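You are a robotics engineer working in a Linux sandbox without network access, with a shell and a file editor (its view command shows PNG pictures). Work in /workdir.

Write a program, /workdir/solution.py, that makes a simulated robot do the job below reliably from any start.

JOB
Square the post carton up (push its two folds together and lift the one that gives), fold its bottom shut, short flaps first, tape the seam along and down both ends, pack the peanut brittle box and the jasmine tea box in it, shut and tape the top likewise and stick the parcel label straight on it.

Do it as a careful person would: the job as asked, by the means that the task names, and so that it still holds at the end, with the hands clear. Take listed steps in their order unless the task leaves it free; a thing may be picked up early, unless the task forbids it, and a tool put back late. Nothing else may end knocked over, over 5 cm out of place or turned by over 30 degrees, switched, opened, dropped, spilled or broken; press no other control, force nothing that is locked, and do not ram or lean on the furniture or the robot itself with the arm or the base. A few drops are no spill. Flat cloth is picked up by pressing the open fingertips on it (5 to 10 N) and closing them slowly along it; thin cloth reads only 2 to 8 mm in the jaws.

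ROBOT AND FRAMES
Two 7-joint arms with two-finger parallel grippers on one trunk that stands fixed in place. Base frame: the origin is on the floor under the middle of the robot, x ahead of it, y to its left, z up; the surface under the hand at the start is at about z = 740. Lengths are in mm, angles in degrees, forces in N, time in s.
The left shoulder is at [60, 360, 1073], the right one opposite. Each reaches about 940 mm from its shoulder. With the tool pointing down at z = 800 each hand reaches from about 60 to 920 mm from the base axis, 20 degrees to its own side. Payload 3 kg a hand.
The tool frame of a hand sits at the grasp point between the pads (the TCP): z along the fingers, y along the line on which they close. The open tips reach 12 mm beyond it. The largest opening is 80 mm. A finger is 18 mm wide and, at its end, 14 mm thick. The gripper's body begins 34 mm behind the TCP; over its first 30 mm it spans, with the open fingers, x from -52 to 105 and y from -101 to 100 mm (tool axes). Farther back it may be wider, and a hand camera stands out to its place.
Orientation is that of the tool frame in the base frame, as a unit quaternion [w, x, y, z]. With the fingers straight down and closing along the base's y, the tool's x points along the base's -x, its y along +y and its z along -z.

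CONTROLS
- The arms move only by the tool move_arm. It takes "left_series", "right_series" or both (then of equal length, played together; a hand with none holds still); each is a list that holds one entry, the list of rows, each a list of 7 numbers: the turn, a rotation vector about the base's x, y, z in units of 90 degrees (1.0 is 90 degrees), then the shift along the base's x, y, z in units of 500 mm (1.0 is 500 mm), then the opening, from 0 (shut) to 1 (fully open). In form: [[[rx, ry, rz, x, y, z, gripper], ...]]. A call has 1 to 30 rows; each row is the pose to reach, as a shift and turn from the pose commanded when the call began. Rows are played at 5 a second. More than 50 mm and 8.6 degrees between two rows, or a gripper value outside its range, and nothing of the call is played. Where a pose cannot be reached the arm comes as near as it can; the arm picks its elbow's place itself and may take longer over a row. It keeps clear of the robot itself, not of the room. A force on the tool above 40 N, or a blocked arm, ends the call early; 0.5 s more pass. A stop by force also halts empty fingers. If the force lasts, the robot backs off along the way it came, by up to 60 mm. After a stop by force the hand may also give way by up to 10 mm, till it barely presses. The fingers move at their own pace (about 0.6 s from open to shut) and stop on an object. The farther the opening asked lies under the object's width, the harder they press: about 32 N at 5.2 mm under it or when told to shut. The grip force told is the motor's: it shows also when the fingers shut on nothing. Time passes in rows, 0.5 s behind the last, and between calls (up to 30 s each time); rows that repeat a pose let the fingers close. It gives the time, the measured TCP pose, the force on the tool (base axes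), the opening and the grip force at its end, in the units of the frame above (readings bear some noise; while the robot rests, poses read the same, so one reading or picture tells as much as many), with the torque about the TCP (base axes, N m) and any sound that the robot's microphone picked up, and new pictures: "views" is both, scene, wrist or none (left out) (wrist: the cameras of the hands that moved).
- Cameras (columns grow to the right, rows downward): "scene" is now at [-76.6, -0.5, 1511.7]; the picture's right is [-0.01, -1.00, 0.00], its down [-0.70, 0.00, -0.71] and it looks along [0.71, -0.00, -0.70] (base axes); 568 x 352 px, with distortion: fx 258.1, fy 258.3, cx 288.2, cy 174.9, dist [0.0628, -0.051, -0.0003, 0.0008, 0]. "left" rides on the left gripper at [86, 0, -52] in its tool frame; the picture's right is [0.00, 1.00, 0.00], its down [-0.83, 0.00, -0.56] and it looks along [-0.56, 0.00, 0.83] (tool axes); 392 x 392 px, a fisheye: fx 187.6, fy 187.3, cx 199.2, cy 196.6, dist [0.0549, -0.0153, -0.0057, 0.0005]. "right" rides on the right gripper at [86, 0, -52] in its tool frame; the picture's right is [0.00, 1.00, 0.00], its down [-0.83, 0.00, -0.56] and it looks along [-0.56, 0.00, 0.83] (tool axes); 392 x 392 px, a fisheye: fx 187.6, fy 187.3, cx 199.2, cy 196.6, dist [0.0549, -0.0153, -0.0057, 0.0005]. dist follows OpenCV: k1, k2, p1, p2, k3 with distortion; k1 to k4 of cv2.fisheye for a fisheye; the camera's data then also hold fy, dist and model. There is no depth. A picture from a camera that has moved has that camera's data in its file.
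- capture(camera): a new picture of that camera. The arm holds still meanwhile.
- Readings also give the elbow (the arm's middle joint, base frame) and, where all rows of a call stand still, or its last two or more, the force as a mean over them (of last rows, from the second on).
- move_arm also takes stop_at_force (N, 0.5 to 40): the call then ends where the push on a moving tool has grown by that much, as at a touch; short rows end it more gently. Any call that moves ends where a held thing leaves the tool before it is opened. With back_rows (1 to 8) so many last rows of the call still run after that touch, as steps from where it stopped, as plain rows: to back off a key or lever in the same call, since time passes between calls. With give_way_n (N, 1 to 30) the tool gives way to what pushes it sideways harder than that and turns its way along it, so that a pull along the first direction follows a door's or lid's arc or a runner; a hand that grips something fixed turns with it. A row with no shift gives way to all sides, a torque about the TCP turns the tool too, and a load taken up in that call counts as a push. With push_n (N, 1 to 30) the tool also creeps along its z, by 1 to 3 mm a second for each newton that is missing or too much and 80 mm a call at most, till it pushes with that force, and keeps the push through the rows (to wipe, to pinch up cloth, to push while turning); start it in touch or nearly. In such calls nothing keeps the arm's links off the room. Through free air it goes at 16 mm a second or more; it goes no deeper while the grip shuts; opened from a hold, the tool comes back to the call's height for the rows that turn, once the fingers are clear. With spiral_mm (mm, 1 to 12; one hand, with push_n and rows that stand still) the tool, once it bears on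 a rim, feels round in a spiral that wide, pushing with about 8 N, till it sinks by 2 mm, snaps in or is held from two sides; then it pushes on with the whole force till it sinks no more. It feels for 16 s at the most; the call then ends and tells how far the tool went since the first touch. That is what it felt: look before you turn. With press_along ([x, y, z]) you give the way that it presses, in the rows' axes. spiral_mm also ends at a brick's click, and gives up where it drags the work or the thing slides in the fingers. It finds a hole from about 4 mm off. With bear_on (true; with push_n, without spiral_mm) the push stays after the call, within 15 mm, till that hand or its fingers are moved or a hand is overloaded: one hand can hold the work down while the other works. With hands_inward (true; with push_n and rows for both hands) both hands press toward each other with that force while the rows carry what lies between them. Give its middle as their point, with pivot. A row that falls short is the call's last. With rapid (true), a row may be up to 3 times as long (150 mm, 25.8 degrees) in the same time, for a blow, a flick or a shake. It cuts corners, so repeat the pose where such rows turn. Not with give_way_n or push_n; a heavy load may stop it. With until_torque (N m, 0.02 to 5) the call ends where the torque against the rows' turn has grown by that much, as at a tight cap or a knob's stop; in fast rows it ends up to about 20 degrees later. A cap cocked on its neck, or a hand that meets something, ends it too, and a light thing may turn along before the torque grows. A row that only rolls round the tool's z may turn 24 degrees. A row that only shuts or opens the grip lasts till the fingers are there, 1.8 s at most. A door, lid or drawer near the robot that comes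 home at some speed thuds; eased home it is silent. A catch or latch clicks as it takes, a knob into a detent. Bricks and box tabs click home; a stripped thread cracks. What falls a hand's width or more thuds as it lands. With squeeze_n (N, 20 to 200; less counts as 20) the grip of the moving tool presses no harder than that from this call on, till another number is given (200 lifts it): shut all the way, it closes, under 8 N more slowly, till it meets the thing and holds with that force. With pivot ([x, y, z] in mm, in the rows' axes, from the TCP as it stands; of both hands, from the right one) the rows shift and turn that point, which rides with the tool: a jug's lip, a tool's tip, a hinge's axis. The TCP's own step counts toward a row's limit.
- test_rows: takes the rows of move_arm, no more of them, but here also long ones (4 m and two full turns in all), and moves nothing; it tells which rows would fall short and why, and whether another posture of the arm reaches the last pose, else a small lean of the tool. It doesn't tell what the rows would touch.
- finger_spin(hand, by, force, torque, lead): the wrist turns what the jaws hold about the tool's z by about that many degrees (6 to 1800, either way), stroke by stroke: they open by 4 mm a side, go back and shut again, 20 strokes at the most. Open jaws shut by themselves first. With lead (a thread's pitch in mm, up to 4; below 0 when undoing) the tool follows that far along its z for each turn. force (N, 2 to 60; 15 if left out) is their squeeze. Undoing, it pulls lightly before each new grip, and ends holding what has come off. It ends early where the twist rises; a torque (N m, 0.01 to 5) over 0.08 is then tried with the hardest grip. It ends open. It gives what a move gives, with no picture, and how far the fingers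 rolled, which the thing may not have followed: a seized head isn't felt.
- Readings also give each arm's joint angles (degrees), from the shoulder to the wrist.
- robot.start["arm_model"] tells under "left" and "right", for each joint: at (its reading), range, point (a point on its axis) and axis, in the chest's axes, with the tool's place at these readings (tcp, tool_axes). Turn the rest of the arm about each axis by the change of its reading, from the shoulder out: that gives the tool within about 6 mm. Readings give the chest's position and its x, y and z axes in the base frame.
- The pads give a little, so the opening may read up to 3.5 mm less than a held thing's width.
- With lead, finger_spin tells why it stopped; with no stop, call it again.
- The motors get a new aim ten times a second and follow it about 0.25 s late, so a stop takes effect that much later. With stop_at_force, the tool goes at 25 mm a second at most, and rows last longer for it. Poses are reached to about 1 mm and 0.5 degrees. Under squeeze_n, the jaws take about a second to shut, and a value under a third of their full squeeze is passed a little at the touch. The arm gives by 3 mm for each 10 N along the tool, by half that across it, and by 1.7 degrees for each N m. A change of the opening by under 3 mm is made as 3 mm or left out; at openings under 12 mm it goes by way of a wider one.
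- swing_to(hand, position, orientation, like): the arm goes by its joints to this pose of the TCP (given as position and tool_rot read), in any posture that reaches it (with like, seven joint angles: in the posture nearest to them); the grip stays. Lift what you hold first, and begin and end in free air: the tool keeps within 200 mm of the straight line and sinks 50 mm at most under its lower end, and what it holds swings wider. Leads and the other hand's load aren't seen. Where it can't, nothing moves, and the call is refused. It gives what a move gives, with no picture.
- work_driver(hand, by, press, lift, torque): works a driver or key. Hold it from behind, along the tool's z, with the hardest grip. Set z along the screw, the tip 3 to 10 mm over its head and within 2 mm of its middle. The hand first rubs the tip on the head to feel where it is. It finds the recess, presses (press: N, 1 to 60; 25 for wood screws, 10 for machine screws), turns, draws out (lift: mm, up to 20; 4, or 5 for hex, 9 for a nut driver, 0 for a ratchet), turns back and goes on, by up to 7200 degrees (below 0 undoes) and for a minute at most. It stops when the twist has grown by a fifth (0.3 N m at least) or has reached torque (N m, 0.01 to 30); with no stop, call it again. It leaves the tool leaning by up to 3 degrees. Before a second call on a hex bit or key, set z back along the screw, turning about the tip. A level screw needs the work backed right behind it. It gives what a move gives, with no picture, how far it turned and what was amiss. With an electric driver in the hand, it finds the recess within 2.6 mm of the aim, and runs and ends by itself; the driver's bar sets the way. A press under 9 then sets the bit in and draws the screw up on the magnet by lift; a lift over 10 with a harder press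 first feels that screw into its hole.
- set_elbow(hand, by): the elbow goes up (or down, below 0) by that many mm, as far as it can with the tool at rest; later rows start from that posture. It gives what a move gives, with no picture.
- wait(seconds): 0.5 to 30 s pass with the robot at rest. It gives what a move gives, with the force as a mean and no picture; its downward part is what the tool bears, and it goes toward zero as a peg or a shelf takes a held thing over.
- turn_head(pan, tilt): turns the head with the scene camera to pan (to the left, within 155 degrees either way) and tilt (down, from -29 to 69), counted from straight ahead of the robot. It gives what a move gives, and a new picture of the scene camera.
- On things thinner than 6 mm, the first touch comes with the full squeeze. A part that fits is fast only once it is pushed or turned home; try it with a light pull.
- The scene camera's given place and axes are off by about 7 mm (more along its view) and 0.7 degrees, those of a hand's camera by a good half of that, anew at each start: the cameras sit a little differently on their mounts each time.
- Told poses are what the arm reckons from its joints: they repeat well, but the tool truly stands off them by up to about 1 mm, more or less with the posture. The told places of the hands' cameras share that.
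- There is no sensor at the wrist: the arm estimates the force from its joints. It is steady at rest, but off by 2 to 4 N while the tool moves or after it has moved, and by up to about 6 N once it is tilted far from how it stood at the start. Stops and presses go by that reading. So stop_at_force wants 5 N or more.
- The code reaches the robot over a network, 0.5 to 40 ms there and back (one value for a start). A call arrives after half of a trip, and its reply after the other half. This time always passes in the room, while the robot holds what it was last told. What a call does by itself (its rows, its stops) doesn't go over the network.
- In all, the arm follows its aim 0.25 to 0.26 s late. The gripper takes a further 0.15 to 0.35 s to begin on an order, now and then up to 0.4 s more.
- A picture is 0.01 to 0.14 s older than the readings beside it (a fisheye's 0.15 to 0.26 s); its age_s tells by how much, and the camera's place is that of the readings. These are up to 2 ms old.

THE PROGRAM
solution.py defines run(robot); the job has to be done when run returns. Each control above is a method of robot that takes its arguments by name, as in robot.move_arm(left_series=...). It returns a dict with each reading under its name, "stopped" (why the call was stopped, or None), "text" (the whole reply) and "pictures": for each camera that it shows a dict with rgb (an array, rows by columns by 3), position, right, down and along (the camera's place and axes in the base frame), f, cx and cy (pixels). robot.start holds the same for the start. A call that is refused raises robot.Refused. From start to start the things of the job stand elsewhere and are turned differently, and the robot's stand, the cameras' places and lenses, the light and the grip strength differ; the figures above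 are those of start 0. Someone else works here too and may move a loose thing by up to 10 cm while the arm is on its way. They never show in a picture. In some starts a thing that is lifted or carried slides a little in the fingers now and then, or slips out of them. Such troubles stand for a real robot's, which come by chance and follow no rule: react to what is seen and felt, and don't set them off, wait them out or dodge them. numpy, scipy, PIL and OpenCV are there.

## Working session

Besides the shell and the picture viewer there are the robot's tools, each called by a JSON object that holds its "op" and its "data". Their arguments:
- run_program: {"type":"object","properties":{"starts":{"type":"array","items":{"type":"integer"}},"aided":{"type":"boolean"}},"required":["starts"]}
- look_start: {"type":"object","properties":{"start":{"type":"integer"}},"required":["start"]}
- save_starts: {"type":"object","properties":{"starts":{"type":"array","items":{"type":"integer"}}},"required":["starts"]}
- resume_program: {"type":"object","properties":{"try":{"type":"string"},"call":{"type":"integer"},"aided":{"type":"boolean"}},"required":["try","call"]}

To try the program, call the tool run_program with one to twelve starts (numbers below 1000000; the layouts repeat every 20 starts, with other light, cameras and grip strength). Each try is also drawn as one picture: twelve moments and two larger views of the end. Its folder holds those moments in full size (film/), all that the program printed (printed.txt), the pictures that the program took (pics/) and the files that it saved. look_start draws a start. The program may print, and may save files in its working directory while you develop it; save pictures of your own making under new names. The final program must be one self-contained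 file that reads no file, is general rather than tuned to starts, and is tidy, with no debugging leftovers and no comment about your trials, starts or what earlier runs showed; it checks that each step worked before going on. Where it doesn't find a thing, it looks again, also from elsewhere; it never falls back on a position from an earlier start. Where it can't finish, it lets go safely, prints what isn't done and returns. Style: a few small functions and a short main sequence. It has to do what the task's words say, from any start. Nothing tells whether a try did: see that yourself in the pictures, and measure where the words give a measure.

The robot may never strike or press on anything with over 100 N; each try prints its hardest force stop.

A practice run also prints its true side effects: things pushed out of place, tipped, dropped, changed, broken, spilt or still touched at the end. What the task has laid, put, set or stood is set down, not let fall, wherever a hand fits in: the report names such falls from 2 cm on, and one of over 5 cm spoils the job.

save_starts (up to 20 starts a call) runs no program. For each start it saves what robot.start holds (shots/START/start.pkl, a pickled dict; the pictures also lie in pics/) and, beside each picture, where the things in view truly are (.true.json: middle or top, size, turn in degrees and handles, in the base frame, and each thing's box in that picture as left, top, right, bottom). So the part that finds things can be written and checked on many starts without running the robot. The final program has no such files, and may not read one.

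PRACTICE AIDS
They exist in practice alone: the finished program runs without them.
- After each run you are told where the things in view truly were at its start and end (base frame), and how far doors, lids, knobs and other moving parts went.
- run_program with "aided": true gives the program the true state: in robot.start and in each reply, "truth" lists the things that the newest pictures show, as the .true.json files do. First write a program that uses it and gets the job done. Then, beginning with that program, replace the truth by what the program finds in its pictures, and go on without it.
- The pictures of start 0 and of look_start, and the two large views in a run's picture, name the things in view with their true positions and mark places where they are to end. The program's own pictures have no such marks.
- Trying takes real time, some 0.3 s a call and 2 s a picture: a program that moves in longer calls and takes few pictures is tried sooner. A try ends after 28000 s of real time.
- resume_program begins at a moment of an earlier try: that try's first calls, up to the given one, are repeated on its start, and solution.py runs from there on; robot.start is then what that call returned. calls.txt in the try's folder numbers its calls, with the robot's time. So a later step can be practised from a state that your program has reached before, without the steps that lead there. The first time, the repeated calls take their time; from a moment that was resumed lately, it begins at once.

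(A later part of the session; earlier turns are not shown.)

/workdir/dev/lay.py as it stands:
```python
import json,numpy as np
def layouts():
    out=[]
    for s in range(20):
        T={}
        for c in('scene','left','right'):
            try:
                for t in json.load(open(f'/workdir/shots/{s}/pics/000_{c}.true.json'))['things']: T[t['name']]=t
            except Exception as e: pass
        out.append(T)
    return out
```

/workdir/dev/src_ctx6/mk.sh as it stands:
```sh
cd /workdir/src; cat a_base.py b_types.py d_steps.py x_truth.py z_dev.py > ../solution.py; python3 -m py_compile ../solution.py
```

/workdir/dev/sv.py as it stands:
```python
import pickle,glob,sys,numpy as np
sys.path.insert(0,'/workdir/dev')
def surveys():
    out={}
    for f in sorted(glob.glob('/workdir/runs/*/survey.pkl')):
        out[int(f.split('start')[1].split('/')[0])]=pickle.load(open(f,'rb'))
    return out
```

```bash
cd /workdir; cat src/mk.sh; cat src/c2_moving.py src/e_main.py src/x_dev.py
```

```text
# usage: mk.sh [run_dir step [last [tries]]]   dev build;  mk.sh final
cd /workdir/src
if [ "$1" = final ]; then cat a_base.py b_types.py c_vision.py c2_moving.py d_steps.py e_main.py | grep -v '^ *note(' > ../solution.py
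else
cat a_base.py b_types.py c_vision.py c2_moving.py d_steps.py e_main.py x_dev.py > ../solution.py
if [ -n "$1" ] && [ "$1" != - ]; then echo "RESUME='$(cat ../runs/$1/state$2.txt)'" >> ../solution.py; grep "STEP $2 " ../runs/$1/log.txt; else echo "RESUME=None" >> ../solution.py; fi
echo "LAST=${3:-99}; TRIES=${4:-2}" >> ../solution.py
[ -f extra.py ] && cat extra.py >> ../solution.py
fi
python3 -m py_compile ../solution.py
# ---------------------------------------------------------------- moving about

def overhand(hand, pose):
    """A plain posture, elbow up, for a pose with the fingers more or less down."""
    side = 1 if hand == "left" else -1
    shoulder = -bearing(pose[0] - SHOULDER[hand])
    return [side * shoulder, 15, 0, 110, 0, 60, (side * (shoulder + bearing(pose[1][:, 1]) - 90) + 209) % 360 - 209]


def stretch(hand, pose):
    """How far the wrist is from the shoulder."""
    return np.linalg.norm(pose[0] - pose[1][:, 2] * 210 - SHOULDER[hand])


def at_height(pose, height):
    return shifted(pose, Z * (height - pose[0][2]))


def park(arms, *hands):
    for hand in hands:
        if np.linalg.norm(arms.pose[hand][0] - PARKED[hand][0]) > 5:
            if arms.pose[hand][0][2] < CLEAR:
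                arms.move(**{hand: at_height(arms.pose[hand], CLEAR)})
            arms.swing(hand, PARKED[hand], POSTURE[hand + " parked"])


def set_down(arms, hand, grasp):
    """Lowers what the hand holds till it stands, and lets go."""
    arms.go(step=20, **{hand: opened(shifted(grasp, Z * 15), None)})
    arms.move(step=3, stop_at_force=6, **{hand: opened(shifted(grasp, -Z * 5), None)})
    arms.grip(hand, grasp[2])


def back_off(arms):
    """Leaves the hands empty and out of the way."""
    arms.state = arms.robot.wait(seconds=1)
    for hand in "right", "left":
        if hand in arms.taken and arms.holds(hand):
            grasp, posture = arms.taken[hand]
            arms.rise(hand, 1000, step=25)
            arms.swing(hand, opened(at_height(grasp, max(1000, grasp[0][2] + 40)), None), posture)
            set_down(arms, hand, grasp)
        arms.taken.pop(hand, None)
        if arms.pose[hand][0][2] < CLEAR:
            arms.move(step=10, **{hand: shifted(arms.pose[hand], -arms.pose[hand][1][:, 2] * 40)})
        park(arms, hand)


def leaning(along, angle):
    """Fingers down and closing along a line; the hand leans to the right of it, which raises its camera."""
    return turn(along, angle) @ tool(-Z, along)


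def from_side(along, side, pitch):
    """Pointing across the carton from its left (side 1) or right (-1), pitched down, the camera below."""
    return tool(-Z * sin(pitch) - np.cross(Z, along) * side * cos(pitch), along * side)


def pitched(ahead):
    """Closing vertically, and pitched to keep the hand's body off the table."""
    return tool(ahead - Z, Z)


def overlook(hand, point, roll=0):
    """A pose within reach from which the hand's camera looks down at a point of the floor plan."""
    way = (point - SHOULDER[hand])[:2]
    ahead, left = heading(bearing(way))
    back = max(130, np.linalg.norm(way) - 540)
    sight = ahead * back - Z * 320
    rotation = turn(sight, roll) @ turn(left, 24 - bearing((320, back))) @ tool(-Z, left)
    return put(LENS, rotation, point + Z * TABLE - sight, 80)


def room(pose, others):
    """How near the lowest points of the hand come to the other things."""
    points = [(x, y, -34) for x in (-20, 20) for y in range(-100, 101, 10)]
    points += [(x, side * (pose[2] / 2 + y), z) for x in (-9, 9) for side in (-1, 1) for y, z in ((14, 12), (19, -2), (32, -20))]
    points += [(x, y, -40) for x in (-52, 60, 100) for y in (-16, 0, 16)] + [(44 * cos(a), 44 * sin(a), -105) for a in range(0, 360, 30)]
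    return min(other.gap(pose[0] + np.array(points) @ pose[1].T) for other in others)


# ---------------------------------------------------------------- looking

TABLE_MIDDLE = vec(650, -150)
GRIP, ROLLER = vec(-33, -17, 0), vec(141.5, -50.5, 0)   # in the gun's frame: x to its head, z up as it lies


def gun_grasp(gun):
    return gun.middle + turn(Z, gun.yaw) @ GRIP + Z * (TABLE + 29), turn(Z, gun.yaw) @ DOWN, 50


class Eyes:
    """Finds things with the cameras and remembers where it saw them last."""

    def __init__(self, arms):
        self.arms, self.grey, self.mount = arms, {}, {}
        self.things, self.gun_rests = {}, []
        self.flat = self.box = self.front = self.leaflet = None

    def picture(self, camera):
        picture = self.arms.picture(camera)
        picture["axes"] = np.array([picture[axis] for axis in ("right", "down", "along")])
        if camera not in self.grey:
            self.grey[camera] = table_grey(picture)
        return remounted(dict(picture, rgb=picture["rgb"] / self.grey[camera]), self.mount.get(camera, np.zeros(6)))

    def overview(self):
        park(self.arms, *HANDS)
        return self.picture("scene")

    def view(self, hand, pose, like=None):
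        """The hand camera's picture from a pose."""
        self.arms.rise(hand, min(CLEAR, pose[0][2]) - 60)
        position, rotation, _ = self.arms.pose[hand]
        if np.linalg.norm(pose[0] - position) > 300 or Rotation.from_matrix(pose[1] @ rotation.T).magnitude() > 0.5:
            self.arms.swing(hand, pose, like or overhand(hand, pose))
        self.arms.go(hold=2, **{hand: pose})
        return self.picture(hand)

    def from_above(self, height, x, y, yaw, *_):
        along, across = heading(yaw)
        return self.view("right", (vec(x, y, height) - across * 70, leaning(along, 20), 80), POSTURE["above"])

    def find(self, name, shape, colour, guess, spread, yaws, look):
        """Looks from near at where a thing should be; if it is not there, searches the table and looks again."""
        for _ in range(5):
            values, share = locate(look(*guess), shape, colour, guess, spread, 130, yaws)
            if share > 0.55 and np.linalg.norm(values[:2] - guess[:2]) < 40:
                return values
            if share <= 0.55:
                values, share = locate(self.overview(), shape, colour, np.r_[TABLE_MIDDLE, guess[2:]], spread, 650, yaws)
            if share > 0.55:
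                guess = values
        raise Failed("the %s is not to be seen" % name)

    def calibrate(self):
        """The flat carton shows how each camera sits on its mount."""
        self.mount = {}
        self.arms.state = self.arms.robot.turn_head(pan=-10, tilt=47)
        flat, _ = locate(self.overview(), lying_shape, "card", vec(*TABLE_MIDDLE, 0, 2), vec(30, 30, 10, 0.1), 650, range(-45, 46, 5))
        for hand in HANDS:
            self.picture(hand)
        mount, place = {}, vec(30, 30, 10, 0.1)
        for camera in "right", "left", "scene":
            if camera == "scene":
                pictures, slack = [self.overview()], (5, 5, 9, 0.6, 0.6, 0.6)
            else:
                pictures = [self.view(camera, overlook(camera, vec(*flat[:2], 0), roll)) for roll in (-70, 0, 70)]
                slack = 3, 3, 5, 0.3, 0.3, 0.3
                park(self.arms, camera)
            if camera == "right":
                flat, _ = locate(pictures[1], lying_shape, "card", flat, place, 130, range(-45, 46, 5))
            mount[camera], flat, share = calibrate(pictures, flat, np.r_[place, slack])
            if share < 0.7:
                raise Failed("the flat carton is not to be seen")
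            place = np.full(4, 0.1)
        self.mount, self.flat = mount, flat

    def survey(self):
        scene = self.overview()
        self.front = edge_across(scene, np.arange(250, 580, 3), np.arange(-400, 250, 5), (0.5, 0.9))
        self.leaflet = edge_across(scene, np.arange(660, 1020, 3), np.arange(-420, -120, 5), (0.85, 1.15))
        for name, kind in KINDS.items():
            (x, y, yaw), share = locate(scene, partial(placed, kind.blocks), kind.colour, vec(*TABLE_MIDDLE, 0), vec(30, 30, 15), 650, kind.yaws)
            self.things[name] = Thing(vec(x, y, 0), yaw, kind.size)
            if share < 0.6:
                self.thing(name)

    def thing(self, name):
        def look(x, y, yaw):
            thing = Thing(vec(x, y, 0), yaw, kind.size)
            if name == GUN:
                return self.view("right", shifted(gun_grasp(thing), Z * 240))
            return self.view("left", overlook("left", thing.middle))

        kind, last = KINDS[name], self.things[name]
        x, y, yaw = self.find(name, partial(placed, kind.blocks), kind.colour, vec(*last.middle[:2], last.yaw), vec(30, 30, 15), kind.yaws, look)
        self.things[name] = Thing(vec(x, y, 0), yaw, kind.size)
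        return self.things[name]

    def obstacles(self, *but):
        """The blocks that the loose things and the label's feeder take up."""
        parts = {LABEL: [(0, 0, (114, 76, 75.5)), (26, 0, (120, 118, 75.5))],
                 GUN: [(-89, -17, (128, 24, 45)), (34, 10, (98, 98, 58)), (115, -35, (80, 56, 58))]}
        return [Thing(thing.middle + turn(Z, thing.yaw) @ (x, y, 0), thing.yaw, size)
                for name, thing in self.things.items() if name not in but for x, y, size in parts.get(name, [(0, 0, thing.size)])]

    def lying(self, *expected):
        """The middle, yaw and skew of the carton on its side."""
        self.flat = self.find("carton", lying_shape, "card", vec(*expected) if expected else self.flat, vec(30, 30, 10, 10),
                              range(-45, 46, 5), partial(self.from_above, 1050))
        return vec(*self.flat[:2], 0), self.flat[2], self.flat[3]

    def on_end(self, middle, yaw):
        """The middle, yaw and left flap's angle of the carton on its end."""
        values = self.find("carton", on_end_shape, "card", vec(*middle[:2], yaw, 0, 0, 0, 0), vec(30, 30, 10, 5, 5, 5, 5),
                           range(-45, 46, 5), partial(self.from_above, 1120))
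        return vec(*values[:2], 0), values[2], values[3]

    def standing(self, expected=None):
        box = self.box = expected or self.box
        x, y, yaw, skew, *flaps = self.find(
            "carton", partial(standing_shape, box.hinge), "card", vec(*box.middle[:2], box.yaw, box.skew, *box.flaps),
            vec(30, 30, 10, 3, 10, 10, 10, 10), box.yaw + np.arange(-40, 41, 4), partial(self.from_above, box.hinge + 215))
        self.box = Carton(vec(x, y, 0), yaw, box.hinge, skew, tuple(flaps))
        return self.box

    def on_carton(self, name, height):
        """Where a thing lies in or on the carton, in the carton's frame (x, y, yaw), or None. Looks from aside, for the glare."""
        kind, box = KINDS[name], self.box
        blocks = kind.blocks + np.outer((1, 0, 0, 0), Z * height)
        picture = self.from_above(box.hinge + 215, *box.at(-90, 0, 0)[:2], box.yaw)
        (x, y, yaw), share = locate(picture, partial(placed, blocks), kind.colour, vec(*box.middle[:2], 0), vec(30, 30, 15), 90, kind.yaws)
        x, y, _ = (vec(x, y, 0) - box.middle) @ turn(Z, box.yaw)
        return (x, y, yaw - box.yaw) if share > 0.55 and abs(x) < LENGTH / 2 and abs(y) < WIDTH / 2 else None

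    def label_on_parcel(self):
        return self.on_carton(LABEL, self.standing().hinge + BOARD / 2 - TABLE - KINDS[LABEL].size[2])

    def taped(self):
        """Whether tape runs along the seam and down the near end. It can only have come off the roll if it stuck on the far end."""
        box = self.standing(self.box.folded(left=90, right=90))
        seam = np.array([[box.at(end * x, y, 2) for x in range(70, 106, 3) for y in (-8, 0, 8)] for end in (-1, 1)])
        on_seam = coloured(colours_at(self.picture("right"), seam), "tape").mean(axis=1).min()
        tail = np.array([[box.at(-END - 2, y, -z) for z in range(10, 31, 2) for y in (-8, 0, 8)]])
        on_end = coloured(colours_at(self.view("right", overlook("right", box.at(-150, 0, 0) * vec(1, 1, 0)), None), tail), "tape").mean()
        note("taped", on_seam, on_end)
        return on_seam > 0.6 and on_end > 0.6


# ---------------------------------------------------------------- choosing places

def slabs(*slabs):
    """Points that fill level rectangles (x from, x to, y from, y to, height)."""
    return np.vstack([grid(np.linspace(x0, x1, (x1 - x0) // 25 + 2), np.linspace(y0, y1, (y1 - y0) // 25 + 2), TABLE + z).reshape(-1, 3)
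                      for x0, x1, y0, y1, z in slabs])


# What the carton and the hands sweep round the place where it is squared up, and round the one where it is packed.
SQUARING = slabs((-126, 126, -187, 187, 0), (-15, 15, -210, 279, 10), (-15, 15, -253, 295, 45), (-100, 100, -221, 221, 47), (-15, 15, -260, 305, 62))
WORKING = slabs((-125, 125, -90, 90, 0), (-320, -100, 0, 103, 47), (-180, 20, 0, 158, 64), (-85, -55, -175, 175, 47))


def roomiest(eyes, sweep, wished, yaw, margins):
    """The place (middle, yaw) near the wished one where a sweep is clear of all things and further margins are kept."""
    obstacles, sweep = eyes.obstacles(), sweep @ turn(Z, yaw).T

    def cost(middle):
        x, y, _ = middle
        gaps = [other.gap(middle + sweep) for other in obstacles]
        gaps += margins(x - np.polyval(eyes.front, y), np.polyval(eyes.leaflet, y - 60) - x,
                        *(np.linalg.norm((middle - SHOULDER[hand])[:2]) for hand in HANDS))
        return sum(min(gap - 12, 0) ** 2 for gap in gaps) + np.linalg.norm(middle - wished) / 2

    return min(wished + grid(np.arange(-130, 71, 10), np.arange(-100, 131, 10), 0).reshape(-1, 3), key=cost), yaw


def squaring_place(eyes):
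    return roomiest(eyes, SQUARING, vec(600, -290, 0), 0, lambda edge, leaflet, left, right: [edge - 70, leaflet - 136, 885 - left])


def working_place(eyes):
    return roomiest(eyes, WORKING, vec(595, -240, 0), 7, lambda edge, leaflet, left, right: [edge - 100, leaflet - 178, 830 - left, right - 482])


# ---------------------------------------------------------------- the job

def persist(arms, step, tries=4):
    """Whether a step worked. Each step begins with a look at how things stand, so one that fails can be tried again."""
    for attempt in range(tries + 1):
        try:
            if attempt:
                back_off(arms)
            if attempt < tries:
                step()
                return True
        except (Failed, arms.robot.Refused) as trouble:
            print("Backing off:", trouble)
    return False


def job(arms, eyes):
    """The steps, in their order."""
    yield "look round", lambda: (eyes.calibrate(), eyes.survey())
    yield "move the gun out of the way", partial(move_gun_aside, arms, eyes)
    work = working_place(eyes)
    note("work", work)
    yield "make room round the boxes", partial(clear_space, arms, eyes, work)
    yield "square the carton up", partial(square_up, arms, eyes)
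    yield "stand it bottom up", partial(stand_up, arms, eyes, work)
    yield "shut and tape the bottom", partial(seal, arms, eyes, work)
    yield "roll it onto its end", partial(roll_onto_end, arms, eyes, work)
    yield "stand it upright", partial(tip_upright, arms, eyes, (work[0], PACKING_YAW))
    yield "spread its flaps", partial(spread_flaps, arms, eyes)
    yield "pack the " + PEANUT, partial(pack, arms, eyes, PEANUT, BOARD)
    yield "pack the " + TEA, partial(pack, arms, eyes, TEA, BOARD + KINDS[PEANUT].size[2])
    yield "raise its flaps", partial(raise_flaps, arms, eyes)
    yield "turn it for taping", partial(recentre, arms, eyes, work)
    yield "shut and tape the top", partial(seal, arms, eyes, work)
    yield "take the label", partial(take_label, arms, eyes)
    yield "stick it on", partial(stick_label, arms, eyes)
    yield "press it down", lambda: press_label(arms, eyes.standing())
    yield "put the gun back", partial(move_gun_home, arms, eyes)
    yield "clear the hands", partial(park, arms, *HANDS)


def run(robot):
    arms = Arms(robot)
    for name, step in job(arms, Eyes(arms)):
        if not persist(arms, step):
            print("Not done: could not %s, nor what comes after it." % name)
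            return


# ================================================================ development harness
import pickle, base64, traceback, time
np.set_printoptions(precision=1, suppress=True, linewidth=200)
NC=[0]; TRUTH={}; G={}; _print=print
def log(*a): _print('#%d'%NC[0],*a,file=open('log.txt','a'))
def print(*a): log(*a); _print('#%d'%NC[0],*[str(x)[:170] for x in a])
class Spy:
    def __init__(s,r):
        s.r=r; s.start=r.start; s.Refused=r.Refused
        for t in r.start.get('truth') or []: TRUTH[t['name']]=t
    def __getattr__(s,n):
        def f(**k):
            NC[0]+=1; r=getattr(s.r,n)(**k)
            for t in r.get('truth') or []: TRUTH[t['name']]=dict(t,call=NC[0])
            if 'left_joint angles' in r:
                I=lambda k:[int(x) for x in r[k]]
                open('joints.txt','a').write('%d %s L %s %s F%s w%.1f R %s %s F%s w%.1f %s %s\n'%(NC[0],n,I('left_joint angles'),I('left_position'),I('left_wrist_force'),r['left_grip_width'],I('right_joint angles'),I('right_position'),I('right_wrist_force'),r['right_grip_width'],(r.get('stopped') or '')[:60],[v for k,v in r.items() if 'sound' in k] or ''))
            return r
        return f
def fresh(): return {n:t for n,t in TRUTH.items() if t.get('call',0)>=NC[0]}
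def note(tag,*a):
    arms=G['arms']
    if tag in('gun','goods'):
        h='right' if tag=='gun' else 'left'; arms.picture(h); g=fresh().get('red tape gun' if tag=='gun' else a[0]); p,R=arms.measured(h)
        log(tag,g and ((vec(*g['centre'])-p)@R,g.get('tilt')),arms.width(h),arms.state[h+'_gripper_force'])
    elif not a:
        arms.picture('left'); g=fresh().get(LABEL,{}); log(tag,arms.pose['left'][0],[g.get(k) for k in('centre','yaw','tilt','foot_top_z','size')],arms.state['left_wrist_force'],arms.width('left'))
    else: log(tag,*a)
_locate,_calibrate,_persist=locate,calibrate,persist
def locate(picture,shape,colour,guess,*a):
    v,q=_locate(picture,shape,colour,guess,*a); T=fresh(); t=''
    n={'yellow':PEANUT,'green':TEA,'gun':'red tape gun','white':LABEL}.get(colour)
    if n in T: t=vec(*T[n]['centre'][:2],T[n]['yaw'])
    if not n:
        t=[T[k].get('top',T[k].get('centre'))[:2]+[T[k].get('yaw')] for k in('post carton inside','post carton') if k in T][:1]
        t+=[round(x['now']) for k,x in sorted(T.items()) if k.endswith(('bottom' if len(v)==8 and shape.args[0]>900 else 'top')+' flap') and len(v)>4]
    log('  see',colour,picture['model'][:4],v,'%.2f'%q,t); return v,q
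def calibrate(*a):
    r=_calibrate(*a); log('  cal',r[0],r[1],'%.2f'%r[2]); return r
def run(robot):
    arms=G['arms']=Arms(Spy(robot)); eyes=Eyes(arms); first=0
    if RESUME:
        first,state,pose,NC[0]=pickle.loads(base64.b64decode(RESUME)); eyes.__dict__.update(state); arms.pose=pose
        for k in 'things','box':
            v=getattr(eyes,k); setattr(eyes,k,{n:Thing(*t) for n,t in v.items()} if k=='things' else v and Carton(*v))
    for k,(name,step) in enumerate(job(arms,eyes)):
        if k<first: continue
        if k>LAST: break
        st={n:v for n,v in eyes.__dict__.items() if n!='arms'}; st['things']={n:tuple(t) for n,t in st['things'].items()}; st['box']=st['box'] and tuple(st['box'])
        open('state%d.txt'%k,'w').write(base64.b64encode(pickle.dumps((k,st,arms.pose,NC[0]))).decode()); log('STEP',k,name)
        try:
            if not _persist(arms,step,TRIES): print('NOT DONE',name); return
        except Exception as e:
            print('NOT DONE',name,repr(e)); log(traceback.format_exc()); return
    print('DONE',arms.state['time_s'])
```

```bash
cd /workdir; cat src/c_vision.py; cat dev/rep.sh dev/sub.py dev/all.sh; ls runs | tail -20
```

```text
# ---------------------------------------------------------------- shapes
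# A shape is an array of blocks; a block is a corner and the three edges that leave it.

CORNERS = np.array([(1, *corner) for corner in product((0, 1), repeat=3)], float)
EDGES = np.array([(1, *np.roll((t, *ends), k)) for k in range(3) for ends in product((0, 1), repeat=2)
                  for t in np.linspace(0.03, 0.97, 16)])


def block(middle, size, yaw=0):
    edges = (turn(Z, yaw) * size).T
    return np.array([[middle - edges.sum(axis=0) / 2, *edges]])


def placed(shape, x, y, yaw):
    shape = shape @ turn(Z, yaw).T
    shape[:, 0] += x, y, TABLE
    return shape


def tube(skew, upper=(0, 0, 0, 0), lower=(0, 0, 0, 0)):
    """The carton about its middle, with its walls along z. Its flaps are folded in by these angles."""
    slant = heading(skew)[0]
    walls = ((X, Y, slant * WIDTH / 2), (X, -Y, -slant * WIDTH / 2),
             (slant, np.cross(Z, slant), -X * LENGTH / 2), (slant, np.cross(slant, Z), X * LENGTH / 2))
    blocks = []
    for k, (way, outward, middle) in enumerate(walls):
        span, height = (LENGTH, DEPTH) if k < 2 else (WIDTH, DEPTH - 2 * SHORT_DROP)
        blocks.append([middle - way * span / 2 - Z * height / 2, way * span, outward * BOARD, Z * height])
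        for up, angle in (Z, upper[k]), (-Z, lower[k]):
            face, width = outward * cos(angle) + up * sin(angle), span - 2 * BOARD
            corner = middle + (outward - face) * BOARD / 2 + up * height / 2 - way * width / 2
            blocks.append([corner, way * width, face * BOARD, (up * cos(angle) - outward * sin(angle)) * FLAP])
    return np.array(blocks)


def lying_shape(x, y, yaw, skew):
    """The carton on a long wall; with little skew it is flat."""
    shape = tube(skew) @ np.array([-Y, Z, -X])
    shape[:, 0, 2] += WIDTH / 2 * sin(skew) + BOARD
    return placed(shape, x, y, yaw)


def standing_shape(hinge, x, y, yaw, skew, *flaps):
    shape = tube(skew, flaps, [0 if hinge > TABLE + DEPTH + 20 else 90] * 4)
    shape[:, 0, 2] += hinge - TABLE - DEPTH / 2
    return placed(shape, x, y, yaw)


def on_end_shape(x, y, yaw, *flaps):
    """The carton on a short wall, its open end toward the robot."""
    shape = tube(90, flaps, [90] * 4) @ np.array([Z, Y, -X])
    shape[:, 0, 2] += LENGTH / 2 + BOARD
    return placed(shape, x, y, yaw)


Kind = namedtuple("Kind", "size blocks colour yaws")
PEANUT, TEA, GUN, LABEL = "peanut brittle box", "jasmine tea box", "tape gun", "parcel label"
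KINDS = {
    PEANUT: Kind((110, 52, 36), block(Z * 18, (110, 52, 36)), "yellow", range(0, 180, 10)),
    TEA: Kind((80, 50, 40), block(Z * 20, (80, 50, 40)), "green", range(0, 180, 10)),
    GUN: Kind((306, 124, 58), np.vstack([block(vec(-89, -17, 29), (128, 22, 30))] + [
        block(vec(34, 10, 47), (102, 27.3, 20), yaw) for yaw in range(0, 180, 30)]), "gun", range(-180, 180, 10)),
    LABEL: Kind((114, 76, 75), block(Z * 75, (114, 76, 0.2)), "white", range(-60, 61, 10)),
}


# ---------------------------------------------------------------- finding shapes in pictures

def project(picture, points):
    x, y, z = np.moveaxis((points - picture["position"]) @ picture["axes"].T, -1, 0)
    k = picture["dist"]
    if picture["model"] == "fisheye":
        radius = np.hypot(x, y) + 1e-9
        angle = np.arctan2(radius, z)
        scale = np.polyval([*k[::-1], 1], np.minimum(angle, 1.4) ** 2) * angle / radius
    else:
        scale = np.polyval([k[4], k[1], k[0], 1], np.minimum((x ** 2 + y ** 2) / z ** 2, 2)) / z
    return np.float32(x * scale * picture["f"] + picture["cx"]), np.float32(y * scale * picture["fy"] + picture["cy"])


def colours_at(picture, points):
    return cv2.remap(np.float32(picture["rgb"]), *project(picture, points), cv2.INTER_LINEAR)


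def grid(xs, ys, z=TABLE):
    return np.stack(np.meshgrid(xs, ys, [z]), -1)[:, :, 0]


def remounted(picture, error):
    """The picture with its camera shifted along and turned about its own axes."""
    axes = Rotation.from_rotvec(-np.radians(error[3:])).as_matrix() @ picture["axes"]
    return dict(picture, position=picture["position"] + error[:3] @ picture["axes"], axes=axes)


def table_grey(picture):
    """The commonest hue on the table is that of its grey top."""
    rgb = cv2.blur(colours_at(picture, grid(np.arange(520, 760, 4), np.arange(-750, 350, 4))), (3, 3)).reshape(-1, 3)
    rgb = rgb[rgb.min(axis=1) > 40]
    hues = np.log(rgb[:, ::2] / rgb[:, 1:2])
    return np.median(rgb[max((np.linalg.norm(hues - hue, axis=1) < 0.05 for hue in hues[::50]), key=np.sum)], axis=0)


def coloured(rgb, colour):
    """Marks the pixels of a colour; the table's grey is 1."""
    r, g, b = np.moveaxis(rgb + 0.02, -1, 0)
    warmth = (r - b) / (r + b)
    return {"card": (warmth > 0.14) & (g > 0.55 * r) & (r > 0.08), "tape": (warmth > 0.33) & (g < 0.73 * r),
            "gun": (warmth > 0.15) & (g < 0.71 * r) & (r > 0.15), "yellow": (warmth > 0.33) & (g > 0.72 * r) & (r > 0.5),
            "green": (g > 1.12 * r) & (g > 1.1 * b), "white": (b > 1.3) & (abs(warmth) < 0.2)}[colour]


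def square(reach, pitch):
    return np.ones([int(reach / pitch) * 2 + 1] * 2)


class Plan:
    """The part of a picture round a shape, laid out on a level plane, with the pixels of one colour marked."""

    def __init__(self, picture, shape, colour, margin, pitch):
        corners = (CORNERS @ shape).reshape(-1, 3)
        self.picture, self.pitch, self.origin = picture, pitch, Z * corners[:, 2].mean()
        seen = self.pixels(corners) * pitch
        low, high = seen.min(axis=0) - margin, seen.max(axis=0) + margin
        self.origin[:2] = low
        self.rgb = colours_at(picture, grid(np.arange(low[0], high[0], pitch), np.arange(low[1], high[1], pitch), self.origin[2]))
        self.mask = cv2.medianBlur(np.uint8(coloured(self.rgb, colour)), 3)
        if colour != "card":                    # fills the print in
            self.mask = cv2.morphologyEx(self.mask, cv2.MORPH_CLOSE, square(7, pitch))
        if colour == "yellow" and corners[:, 2].min() < TABLE + 1:      # in glare or shade it looks like card
            self.mask |= cv2.dilate(self.mask, square(18, pitch)) & cv2.medianBlur(np.uint8(coloured(self.rgb, "card")), 3)

    def pixels(self, points):
        eye = self.picture["position"]
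        rays = points - eye
        return (eye + rays * (self.origin[2] - eye[2]) / np.minimum(rays[..., 2:], -20) - self.origin)[..., :2] / self.pitch

    def cover(self, shape):
        image = np.zeros_like(self.mask)
        for corners in self.pixels(CORNERS @ shape):
            cv2.fillConvexPoly(image, cv2.convexHull(np.int32(corners * 16)), 1, shift=4)
        return image

    def depth(self, mask):
        """How far each pixel lies inside a mask, in mm."""
        inside, outside = (np.minimum(cv2.distanceTransform(m, cv2.DIST_L2, 5), 500) for m in (mask, 1 - mask))
        return cv2.GaussianBlur(inside - outside, (0, 0), 1) * self.pitch

    def sample(self, image, points):
        return map_coordinates(image, self.pixels(points).T[::-1], output=float, order=1, mode="nearest")

    def outline(self, shape):
        """Which points of a shape's edges make its outline."""
        long_enough = np.repeat(np.linalg.norm(shape[:, 1:], axis=2) > 10, len(EDGES) // 3)
        cover = cv2.morphologyEx(self.cover(shape), cv2.MORPH_CLOSE, square(5, self.pitch))
        return long_enough & (self.sample(self.depth(cover), (EDGES @ shape).reshape(-1, 3)) < 1.6 * self.pitch)


def search(plan, shape, guess, yaws):
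    """The values (x, y, yaw, ...) at which a shape matches the marked pixels best."""
    best = -1, guess
    for yaw in yaws:
        cover = plan.cover(shape(*guess[:2], yaw, *guess[3:]))
        x, y, w, h = cv2.boundingRect(cv2.dilate(cover, np.ones((9, 9))))
        scores = cv2.matchTemplate(np.float32(plan.mask), np.float32(cover[y:y + h, x:x + w]), cv2.TM_CCOEFF_NORMED)
        _, score, _, (u, v) = cv2.minMaxLoc(scores)
        if score > best[0]:
            best = score, vec(guess[0] + (u - x) * plan.pitch, guess[1] + (v - y) * plan.pitch, yaw, *guess[3:])
    return best[1]


def fit(plans, shape_in, guess, spread):
    """Fits a shape's outline to the marked pixels. Returns its values and the share of the outline that agrees."""
    depths = [plan.depth(plan.mask) for plan in plans]
    guess, spread = np.r_[guess, 0], np.r_[spread, 0.5]         # the last value is the margin that blur adds
    values = guess

    def misses(values):
        return np.concatenate([plan.sample(depth, (EDGES @ shape_in(plan, values[:-1])).reshape(-1, 3)[outline])
                               for plan, depth, outline in zip(plans, depths, outlines)]) - values[-1]

    for reach in vec(8, 4, 2, 1.5) * plans[0].pitch:
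        outlines = [plan.outline(shape_in(plan, values[:-1])) for plan in plans]
        values = least_squares(lambda v: np.r_[np.tanh(misses(v) / reach) * reach, 3 * (v - guess) / spread],
                               values, x_scale=spread, ftol=1e-4, max_nfev=25).x
    return values[:-1], np.mean(abs(misses(values)) < 2 * reach)


def locate(picture, shape, colour, guess, spread, reach, yaws):
    """Looks for a shape within reach of a guess. Returns its values and the share of its outline that agrees."""
    pitch = np.clip(np.linalg.norm(picture["position"] - (*guess[:2], TABLE)) / picture["f"] * 0.65, 1, 3)
    for margin in reach, 50:
        guess = search(Plan(picture, shape(*guess), colour, margin, 3.5), shape, guess, yaws)
        plan = Plan(picture, shape(*guess), colour, 70, pitch)
        for k in np.flatnonzero(spread[3:] >= 10) + 3:       # folds that may stand at any angle
            trials = [np.r_[guess[:k], guess[k] + step, guess[k + 1:]] for step in range(-90, 91, 10) if -70 < guess[k] + step < 100]
            guess = min(trials, key=lambda v: np.sum(plan.cover(shape(*v)) != plan.mask) * pitch ** 2 + 15 * abs(v[k] - guess[k]))
    return fit([plan], lambda _, values: shape(*values), guess, spread)


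def calibrate(pictures, flat, spread):
    """Finds how a camera sits on its mount from its pictures of the flat carton. Returns that, the carton and the agreement."""
    def as_seen(plan, values):
        told, true = plan.picture, remounted(plan.picture, values[4:])
        shape = lying_shape(*values[:4])
        shape[:, 0] -= true["position"]
        shape = shape @ true["axes"].T @ told["axes"]
        shape[:, 0] += told["position"]
        return shape

    plans = [Plan(picture, lying_shape(*flat), "card", 60, 1.25 if picture["model"] == "fisheye" else 3) for picture in pictures]
    values, share = fit(plans, as_seen, np.r_[flat, np.zeros(6)], spread)
    return values[4:], values[:4], share


def edge_across(picture, xs, ys, levels):
    """The line (slope, x at y = 0) across the table on which the brightness rises most clearly between two levels."""
    def rises(slope):
        points = grid(xs, ys)
        points[..., 0] += (points[..., 1] - ys.mean()) * slope
        blue = np.clip(colours_at(picture, points)[..., 2], *levels)
        return (blue[:, 4:] - blue[:, :-4]).mean(axis=0)

    slope = max(np.arange(-0.45, 0.46, 0.015), key=lambda slope: rises(slope).max())
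    return vec(slope, xs[rises(slope).argmax() + 2] - ys.mean() * slope)
cd /workdir/runs; for d in $1_*; do echo "== $d: $(grep -c . $d/calls.txt) calls"; grep -h "Backing\|NOT DONE\| DONE\| gun (\| goods (\| label (\|drag\|taped" $d/log.txt | sed 's/np.float64//g; s/array//g; s/  */ /g; s/\(\.[0-9]\)[0-9]*/\1/g' | cut -c1-150 | tr '\n' ';'; echo; done
def sub(f,*pairs):
    s=open('/workdir/src/'+f).read()
    for a,b in zip(pairs[::2],pairs[1::2]):
        assert s.count(a)==1,(f,a,s.count(a)); s=s.replace(a,b)
    open('/workdir/src/'+f,'w').write(s)
(python3 dry2.py 0 1 2 3 4 5 6 7 8 9 > /tmp/a.txt 2>&1 &  python3 dry2.py 10 11 12 13 14 15 16 17 18 19 > /tmp/b.txt 2>&1; wait); cat /tmp/a.txt /tmp/b.txt | sed "s/array//g; s/'//g; s/  */ /g; s/\.\([], ]\)/\1/g" | cut -c1-330
070_start3
070_start6
070_start9
071_start22
072_start22
073_start20
073_start21
073_start26
073_start29
073_start30
073_start37
074_start21
075_start26
076_start26
077_start21
077_start26
077_start29
077_start30
078_start29
079_start29
```

```bash
cd /workdir/runs; cat 079_start29/log.txt | cut -c1-420; ls 079_start29 079_start29/pics; cat ../dev/dry2.py
```

```text
#106 STEP 5 exp
#107 top (array([-31.4,  19. ,   0.6]), {'name': 'red tape gun', 'centre': [358.0, -231.0, 1058.0], 'size': [307.0, 125.0, 58.0], 'yaw': 5.0, 'tilt': 90, 'foot_top_z': [913.0, 1202.0], 'handles': [[274.0, -238.0, 1103.0]], 'call': 107}) 22.6 [1.6, -0.7, 0.7] [0.17, -0.17, 0.3] 166.8
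#109 round (array([-32.3,  18. ,   0.3]), {'name': 'red tape gun', 'centre': [319.0, -233.0, 1028.0], 'size': [307.0, 125.0, 58.0], 'yaw': 5.0, 'tilt': 90, 'foot_top_z': [891.0, 1164.0], 'handles': [[231.0, -240.0, 1064.0]], 'call': 109}) 21.8 [-0.5, 0.7, -2.7] [-0.09, 0.4, -0.01] 172.6
#111 in (array([-32.7,  17. ,   0.3]), {'name': 'red tape gun', 'centre': [320.0, -233.0, 1019.0], 'size': [307.0, 125.0, 58.0], 'yaw': 5.0, 'tilt': 90, 'foot_top_z': [885.0, 1152.0], 'handles': [[232.0, -240.0, 1053.0]], 'call': 111}) 22.2 [-2.4, -0.8, -2.5] [-0.23, 0.63, 0.07] 172.2
#113 in2 (array([-34.4,  15.4,   0.5]), {'name': 'red tape gun', 'centre': [317.0, -233.0, 999.0], 'size': [307.0, 125.0, 58.0], 'yaw': 5.0, 'tilt': 90, 'foot_top_z': [868.0, 1130.0], 'handles': [[227.0, -241.0, 1031.0]], 'call': 113}) 23.4 [-4.0, -0.1, -3.8] [-0.03, 0.78, -0.02] 172.0
#115 down (array([-35. ,  14. ,   0.1]), {'name': 'red tape gun', 'centre': [312.0, -234.0, 954.0], 'size': [307.0, 125.0, 58.0], 'yaw': 5.0, 'tilt': 90, 'foot_top_z': [828.0, 1081.0], 'handles': [[221.0, -241.0, 982.0]], 'call': 115}) 23.4 [-3.5, -1.1, -2.1] [-0.06, 0.57, 0.09] 170.4
#117 cut (array([-33.9,  14.9,   0.7]), {'name': 'red tape gun', 'centre': [369.0, -229.0, 1000.0], 'size': [307.0, 125.0, 58.0], 'yaw': 5.0, 'tilt': 90, 'foot_top_z': [836.0, 1163.0], 'handles': [[305.0, -235.0, 1069.0]], 'call': 117}) 23.4 [-0.7, 0.6, -4.6] [0.12, 0.3, 0.07] 163.8
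#120 away (array([-34.6,  16.9,  -0.1]), {'name': 'red tape gun', 'centre': [386.0, -369.0, 1035.0], 'size': [307.0, 125.0, 58.0], 'yaw': 5.0, 'tilt': 90, 'foot_top_z': [870.0, 1201.0], 'handles': [[332.0, -373.0, 1114.0]], 'call': 120}) 22.2 [-0.4, 2.2, -6.8] [0.36, 0.24, 0.0] 148.2
#120 DONE 419.8
079_start29:
calls.txt
film
film.png
joints.txt
log.txt
pics
printed.txt
solution.py
state5.txt

079_start29/pics:
245_scene.json
245_scene.png
247_scene.json
247_scene.png
249_scene.json
249_scene.png
251_scene.json
251_scene.png
253_scene.json
253_scene.png
255_scene.json
255_scene.png
258_scene.json
258_scene.png
import sys; sys.path.insert(0,'/workdir/dev')
for f in('a_base','b_types','c_vision','c2_moving','d_steps','e_main'): exec(open('/workdir/src/%s.py'%f).read())
np.set_printoptions(precision=0,suppress=True,linewidth=200)
import kin
from lay import layouts
from sv import surveys
L=layouts()
for s,(o,T) in surveys().items(): L[s]={**L[s],**T}
colours_at=lambda p,x:x*0
KA=kin.arms(); NOTES=[]
def note(tag,*a):
    if tag in('drag','work'): NOTES.append((tag,*a))
def hand_points(op):
    g=np.linspace
    P=[(x,y,-d) for x in(-20,20) for y in g(-100,100,11) for d in (34,100)]+[(x,y,-d) for x in(-52,) for y in(-16,16) for d in(40,80)]
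    P+=[(x,y,-d) for x,d in((60,42),(95,42),(105,65)) for y in(-14,14)]+[(44*cos(a),44*sin(a),-d) for a in range(0,360,45) for d in g(105,230,4)]
    P+=[(x,s*(op/2+y),z) for x in(-9,9) for s in(-1,1) for y,z in((0,12),(14,12),(32,-20))]
    return np.array(P,float)
def dev(h,q0,q1):
    P=np.array([KA[h].fk(q0+(q1-q0)*t)[0] for t in np.linspace(0,1,21)]); d=P[-1]-P[0]; t=np.clip((P-P[0])@d/(d@d+1e-9),0,1)
    return round(np.linalg.norm(P-P[0]-np.outer(t,d),axis=1).max()),round(min(P[0,2],P[-1,2])-P[:,2].min())
class Dry(Arms):
    def __init__(s):
        s.pose={h:(*PARKED[h][:2],80.) for h in HANDS}; s.taken={}; s.q={h:KA[h].ik(*PARKED[h][:2],POSTURE[h+' parked'])[0] for h in HANDS}; s.bad={}; s.eyes=None
    def rec(s,h,pose,e):
        f=sys._getframe(2)
        while f.f_code.co_name in('move','go','rise','touch','grip','take','view','from_above','rec','swing','bear_down','set_carton_down','pinch_flap','set_down','take_goods'): f=f.f_back
        n=f.f_code.co_name+h[0].upper(); q=s.q[h]; lim=KA[h].lim; m=np.minimum(q-lim[:,0],lim[:,1]-q)
        if e>3: s.bad[n+' err']=max(s.bad.get(n+' err',(0,)),(round(e),f.f_lineno,*map(int,q)))
        elif m.min()<4: s.bad[n+' J%d'%(m.argmin()+1)]=min(s.bad.get(n+' J%d'%(m.argmin()+1),9),round(m.min()))
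        if pose[0][2]<1080:
            P=pose[0]+hand_points(pose[2])@pose[1].T; skip=[GUN] if h=='right' and('gun' in n or 'tape' in n) else [s.eyes.last] if h=='left' and n[:4] in('pack','make','take') else []
            g=min([o.gap(P) for o in s.eyes.obstacles(*skip)]+[((np.polyval(s.eyes.leaflet,P[:,1])+(P[:,2]-TABLE)*.36-P[:,0])[(P[:,2]<1005)&(abs(P[:,1]-s.eyes.by)<200)]).min(initial=99)])
            if g<4: s.bad[n+' gap']=min(s.bad.get(n+' gap',9),round(g))
    def move(s,step=40,swivel=7.5,hold=0,left=None,right=None,**o):
        w={h:p if isinstance(p,list) else [p] for h,p in zip(HANDS,(left,right)) if p is not None}
        for h,r in s.rows(w,45,10).items():
            last=s.pose[h]
            for k,p in enumerate(r):
                if k==len(r)-1 or np.linalg.norm(p[0]-last[0])+np.linalg.norm(p[1]-last[1])*200>20:
                    s.q[h],e=KA[h].ik(p[0],p[1],s.q[h],n=14); s.rec(h,p,e); last=p
            s.pose[h]=r[-1]
    def touch(s,h,pose,force=6):
        s.move(**{h:shifted(pose,-unit(pose[0]-s.pose[h][0])*12)}); return 12.
    def swing(s,h,pose,like):
        q0=s.q[h]; s.pose[h]=(pose[0],pose[1],s.pose[h][2] if pose[2] is None else pose[2]); s.q[h],e=KA[h].ik(pose[0],pose[1],like,n=40); s.rec(h,s.pose[h],e)
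        qp=vec(*POSTURE[h+' parked']); D=dev(h,q0,s.q[h]); bad=lambda D:D[0]>190 or D[1]>45
        if bad(D):
            V=np.maximum(dev(h,q0,qp),dev(h,qp,s.q[h])); f=sys._getframe(1); s.bad['sw %s<%s'%(f.f_code.co_name,f.f_back.f_code.co_name)]=(D,tuple(map(int,V))) if bad(V) else 'via'
    def take(s,h,*a,**k): s.taken[h]=s.pose[h]; s.pose[h]=opened(s.pose[h],0)
class Fake(Eyes):
    def __init__(s,arms,n):
        super().__init__(arms); arms.eyes=s; T=L[n]; s.last=None
        th=lambda name,k,dy=0,d=None: Thing(vec(*T.get(name,d)['centre'][:2],0),T.get(name,d)['yaw']+dy,KINDS[k].size)
        s.things={PEANUT:th(PEANUT,PEANUT),TEA:th(TEA,TEA),LABEL:th(LABEL,LABEL,90),GUN:th('red tape gun',GUN,0,dict(centre=[680,-620],yaw=10))}
        g=T.get('post carton',dict(centre=[640,-195],yaw=-90)); s.flat=vec(*(vec(*g['centre'][:2],0)-heading(g['yaw']+90)[1]*75)[:2],g['yaw']+90,2)
        b=T.get('leaflet',dict(centre=[991,-250],yaw=-90)); k=-np.tan(np.radians(b['yaw']+90)); s.leaflet=vec(k,b['centre'][0]-96-k*b['centre'][1]); s.by=b['centre'][1]
        s.front=vec(0,{0:441,1:342,9:294,17:446}.get(n,b['centre'][0]-96-450)); s.seen=set()
    def picture(s,c): return None
    def calibrate(s):
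        for h in HANDS:
            for roll in -70,0,70: s.view(h,overlook(h,vec(*s.flat[:2],0),roll))
            park(s.arms,h)
    def survey(s): pass
    def find(s,name,shape,colour,guess,spread,yaws,look): s.last=name; look(*guess); return guess
    def taped(s):
        box=s.standing(); s.view('right',overlook('right',box.at(-150,0,0)*vec(1,1,0))); return True
    def on_carton(s,name,h):
        s.from_above(s.box.hinge+215,*s.box.at(-90,0,0)[:2],s.box.yaw); r=(0,0,0) if name in s.seen else None; s.seen.add(name); return r
if __name__=='__main__':
  for n in map(int,sys.argv[1:]):
    a=Dry(); e=Fake(a,n); NOTES.clear()
    try:
        for name,step in job(a,e):
            step()
            if name.startswith('square'): F=e.flat
    except Failed as x: print('FAILED',name,x)
    print(n,F[:2],'gun',e.things[GUN].middle[:2],round(e.things[GUN].yaw),*[(t[1][0][:2] if t[0]=='work' else t[1]) for t in NOTES],a.bad,flush=True)
```

```bash
cd /workdir/runs; grep -n "body" -B3 -A1 077_start21/joints.txt | cut -c1-260; grep -v "  see\|  cal" 077_start21/log.txt | cut -c1-200; grep "  see" 077_start21/log.txt | cut -c1-200 | sed -n 14,40p; cat ../dev/kin.py
```

```text
#0 STEP 0 look round
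#39 STEP 1 move the gun out of the way
#39 work (array([ 545., -230.,    0.]), 7)
#39 STEP 2 make room round the boxes
#42 drag pea [-53.3  59.4   0. ] -45.0 [  0.   0. 773.] [ 0. -1.] 20
#48 goods (array([ 0.8,  0.1, 15.3]), 0) 45.3 20.0
#59 STEP 3 square the carton up
#98 STEP 4 stand it bottom up
#115 STEP 5 shut and tape the bottom
#185 gun (array([-31.6,  17.8,  -0.4]), 1) 22.0 21.6
#199 Backing off: row 13 (row 13: the arm would meet the robot's body; short by 3.0 mm and 1.0 degrees)
#234 gun (array([-32.2,  17.1,   0.1]), 1) 22.0 22.4
#253 gun (array([-33.6,  17.6,   0.4]), 90) 22.1 22.2
#269 taped 1.0 0.0
#269 Backing off: the tape has not taken
#273 NOT DONE shut and tape the bottom
#98   see card fish [ 548.  -305.2    0.6   83.1] 0.84 [[506.0, -306.0, -90.0]]
#100   see card fish [ 549.1 -304.9    0.5   83. ] 0.83 [[506.0, -306.0, -90.0]]
#115   see card fish [ 529.  -228.6    6.8   83.8    0.9   -0.8   -0.6   -0.1] 0.99 [[521.0, -231.0, 7.0], 0, 0, 0, 0]
#117   see card fish [ 529.3 -228.3    6.9   83.4    1.3   -0.9   -0.7   -0. ] 0.97 [[521.0, -231.0, 7.0], 0, 0, 0, 0]
#124   see card fish [ 525.7 -229.4    5.3   87.2    0.2   -1.    49.9    0. ] 0.99 [[522.0, -231.0, 5.0], 0, -2, 48, 0]
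#131   see card fish [ 528.8 -230.1    5.2   87.5   -0.7   -1.7   50.    52.8] 0.96 [[526.0, -232.0, 5.0], -1, -1, 48, 47]
#138   see card fish [ 530.3 -229.7    4.6   87.4   -0.6   -1.6   69.8   51.9] 0.96 [[527.0, -232.0, 4.0], -1, -2, 65, 47]
#145   see card fish [ 529.5 -230.3    4.7   87.5   -0.6   -1.8   69.5   68.9] 0.96 [[527.0, -232.0, 4.0], -1, -2, 65, 66]
#147   see card fish [ 530.3 -230.4    4.6   87.4   -0.8   -1.5   69.5   69.1] 0.94 [[527.0, -232.0, 4.0], -1, -2, 65, 66]
#160   see card fish [ 520.4 -229.7    3.8   88.    39.9   -0.5   97.    93.1] 0.93 [[518.0, -230.0, 4.0], 44, -1, 84, 89]
#167   see card fish [ 517.3 -228.9    3.4   90.2   35.5   42.6   96.7   95.6] 0.91 [[518.0, -230.0, 3.0], 39, 43, 87, 86]
#175   see card fish [ 518.4 -228.9    3.1   90.    87.7   88.6   88.6   86.3] 0.94 [[518.0, -230.0, 3.0], 90, 90, 90, 90]
#179   see gun fish [ 641.7 -650.2   -6.4] 0.83 [ 641. -651.   -6.]
#214   see card fish [ 559.  -224.2   13.2   89.7   86.1   86.3   88.6   84.7] 0.90 [[558.0, -226.0, 13.0], 90, 90, 90, 90]
#216   see card fish [ 558.2 -224.    13.1   89.8   83.6   85.8   85.4   81.9] 0.88 [[558.0, -226.0, 13.0], 90, 90, 90, 90]
#224   see card fish [ 558.6 -224.2   13.1   89.8   89.2   90.    89.    87.4] 0.83 [[558.0, -226.0, 13.0], 90, 90, 90, 90]
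#228   see gun fish [ 641.  -649.9   -6.3] 0.81 [ 640. -650.   -6.]
#265   see card fish [ 558.1 -223.    13.2   89.8   89.1   90.    86.5   84.3] 0.83 [[558.0, -224.0, 13.0], 90, 90, 90, 90]
import numpy as np, pickle
from scipy.spatial.transform import Rotation as Rot
def _rot(a,t):
    K=np.array([[0,-a[2],a[1]],[a[2],0,-a[0]],[-a[1],a[0],0]]); return np.eye(3)+np.sin(t)*K+(1-np.cos(t))*K@K
class Arm:
    def __init__(s,start,h):
        m=start['arm_model'][h]; A=np.array(start['chest axes']).T; c=np.array(start['chest position'])
        s.at=np.array(m['at']); s.lim=np.array(m['range']); s.pt=np.array(m['point'])@A.T+c; s.ax=np.array(m['axis'])@A.T
        s.ax/=np.linalg.norm(s.ax,axis=1,keepdims=True); s.tcp=A@np.array(m['tcp'])+c; s.R0=Rot.from_matrix(A@np.array(m['tool_axes']).T).as_matrix()
    def fk(s,q):
        R=np.eye(3); t=np.zeros(3); P=[];Ax=[]
        for i in range(7):
            p=R@s.pt[i]+t; a=R@s.ax[i]; P.append(p); Ax.append(a)
            M=_rot(a,np.radians(q[i]-s.at[i])); R=M@R; t=M@(t-p)+p
        return R@s.tcp+t,R@s.R0,np.array(P),np.array(Ax)
    def ik(s,p,R,q,n=60,gain=.3):
        q=np.array(q,float); mid=s.lim.mean(1); half=(s.lim[:,1]-s.lim[:,0])/2
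        for k in range(n):
            pp,RR,P,A=s.fk(q); e=np.r_[(p-pp)/300,Rot.from_matrix(R@RR.T).as_rotvec()]
            J=np.vstack([np.cross(A,pp-P).T/300,A.T])
            Jp=J.T@np.linalg.inv(J@J.T+1e-3*np.eye(6)); z=-gain*((q-mid)/half)**7*(k<n-8)
            dq=Jp@e+(np.eye(7)-Jp@J)@z; dq*=min(1,.3/(np.abs(dq).max()+1e-12))
            q=np.clip(q+np.degrees(dq),s.lim[:,0],s.lim[:,1])
        pp,RR,P,A=s.fk(q)
        return q,np.linalg.norm(p-pp)+np.degrees(Rot.from_matrix(R@RR.T).magnitude())*3
    def margin(s,q): return min((q-s.lim[:,0]).min(),(s.lim[:,1]-q).min())
def arms(st=19):
    d=pickle.load(open(f'/workdir/shots/{st}/start.pkl','rb')); return {h:Arm(d,h) for h in('left','right')}
from scipy.spatial.transform import Slerp
def follow(arm,poses,q):
    """min joint margin & max error along waypoints"""
    q,e=arm.ik(*poses[0],q); Q=[q]; m=arm.margin(q); E=e
    for (p0,R0),(p1,R1) in zip(poses,poses[1:]):
        rv=Rot.from_matrix(R1@R0.T).as_rotvec(); n=max(2,int(np.degrees(np.linalg.norm(rv))/12),int(np.linalg.norm(p1-p0)/60))
        for t in np.linspace(0,1,n+1)[1:]:
            q,e=arm.ik(p0+(p1-p0)*t,Rot.from_rotvec(rv*t).as_matrix()@R0,q,n=16); m=min(m,arm.margin(q)); E=max(E,e)
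        Q.append(q)
    return m,E,Q
def best(arm,poses,n=14,seed=0,top=1):
    rng=np.random.default_rng(seed); out=[]
    for i in range(n):
        q0=[rng.uniform(-90,90),rng.uniform(10,70),rng.uniform(-30,30),100,rng.uniform(-140,140),rng.uniform(40,120),rng.uniform(-180,90)]
        q,e=arm.ik(*poses[0],q0)
        if e>3: continue
        m,E,Q=follow(arm,poses,q)
        if E<6: out.append((m,Q))
    out.sort(key=lambda x:-x[0]); return out[:top]
```

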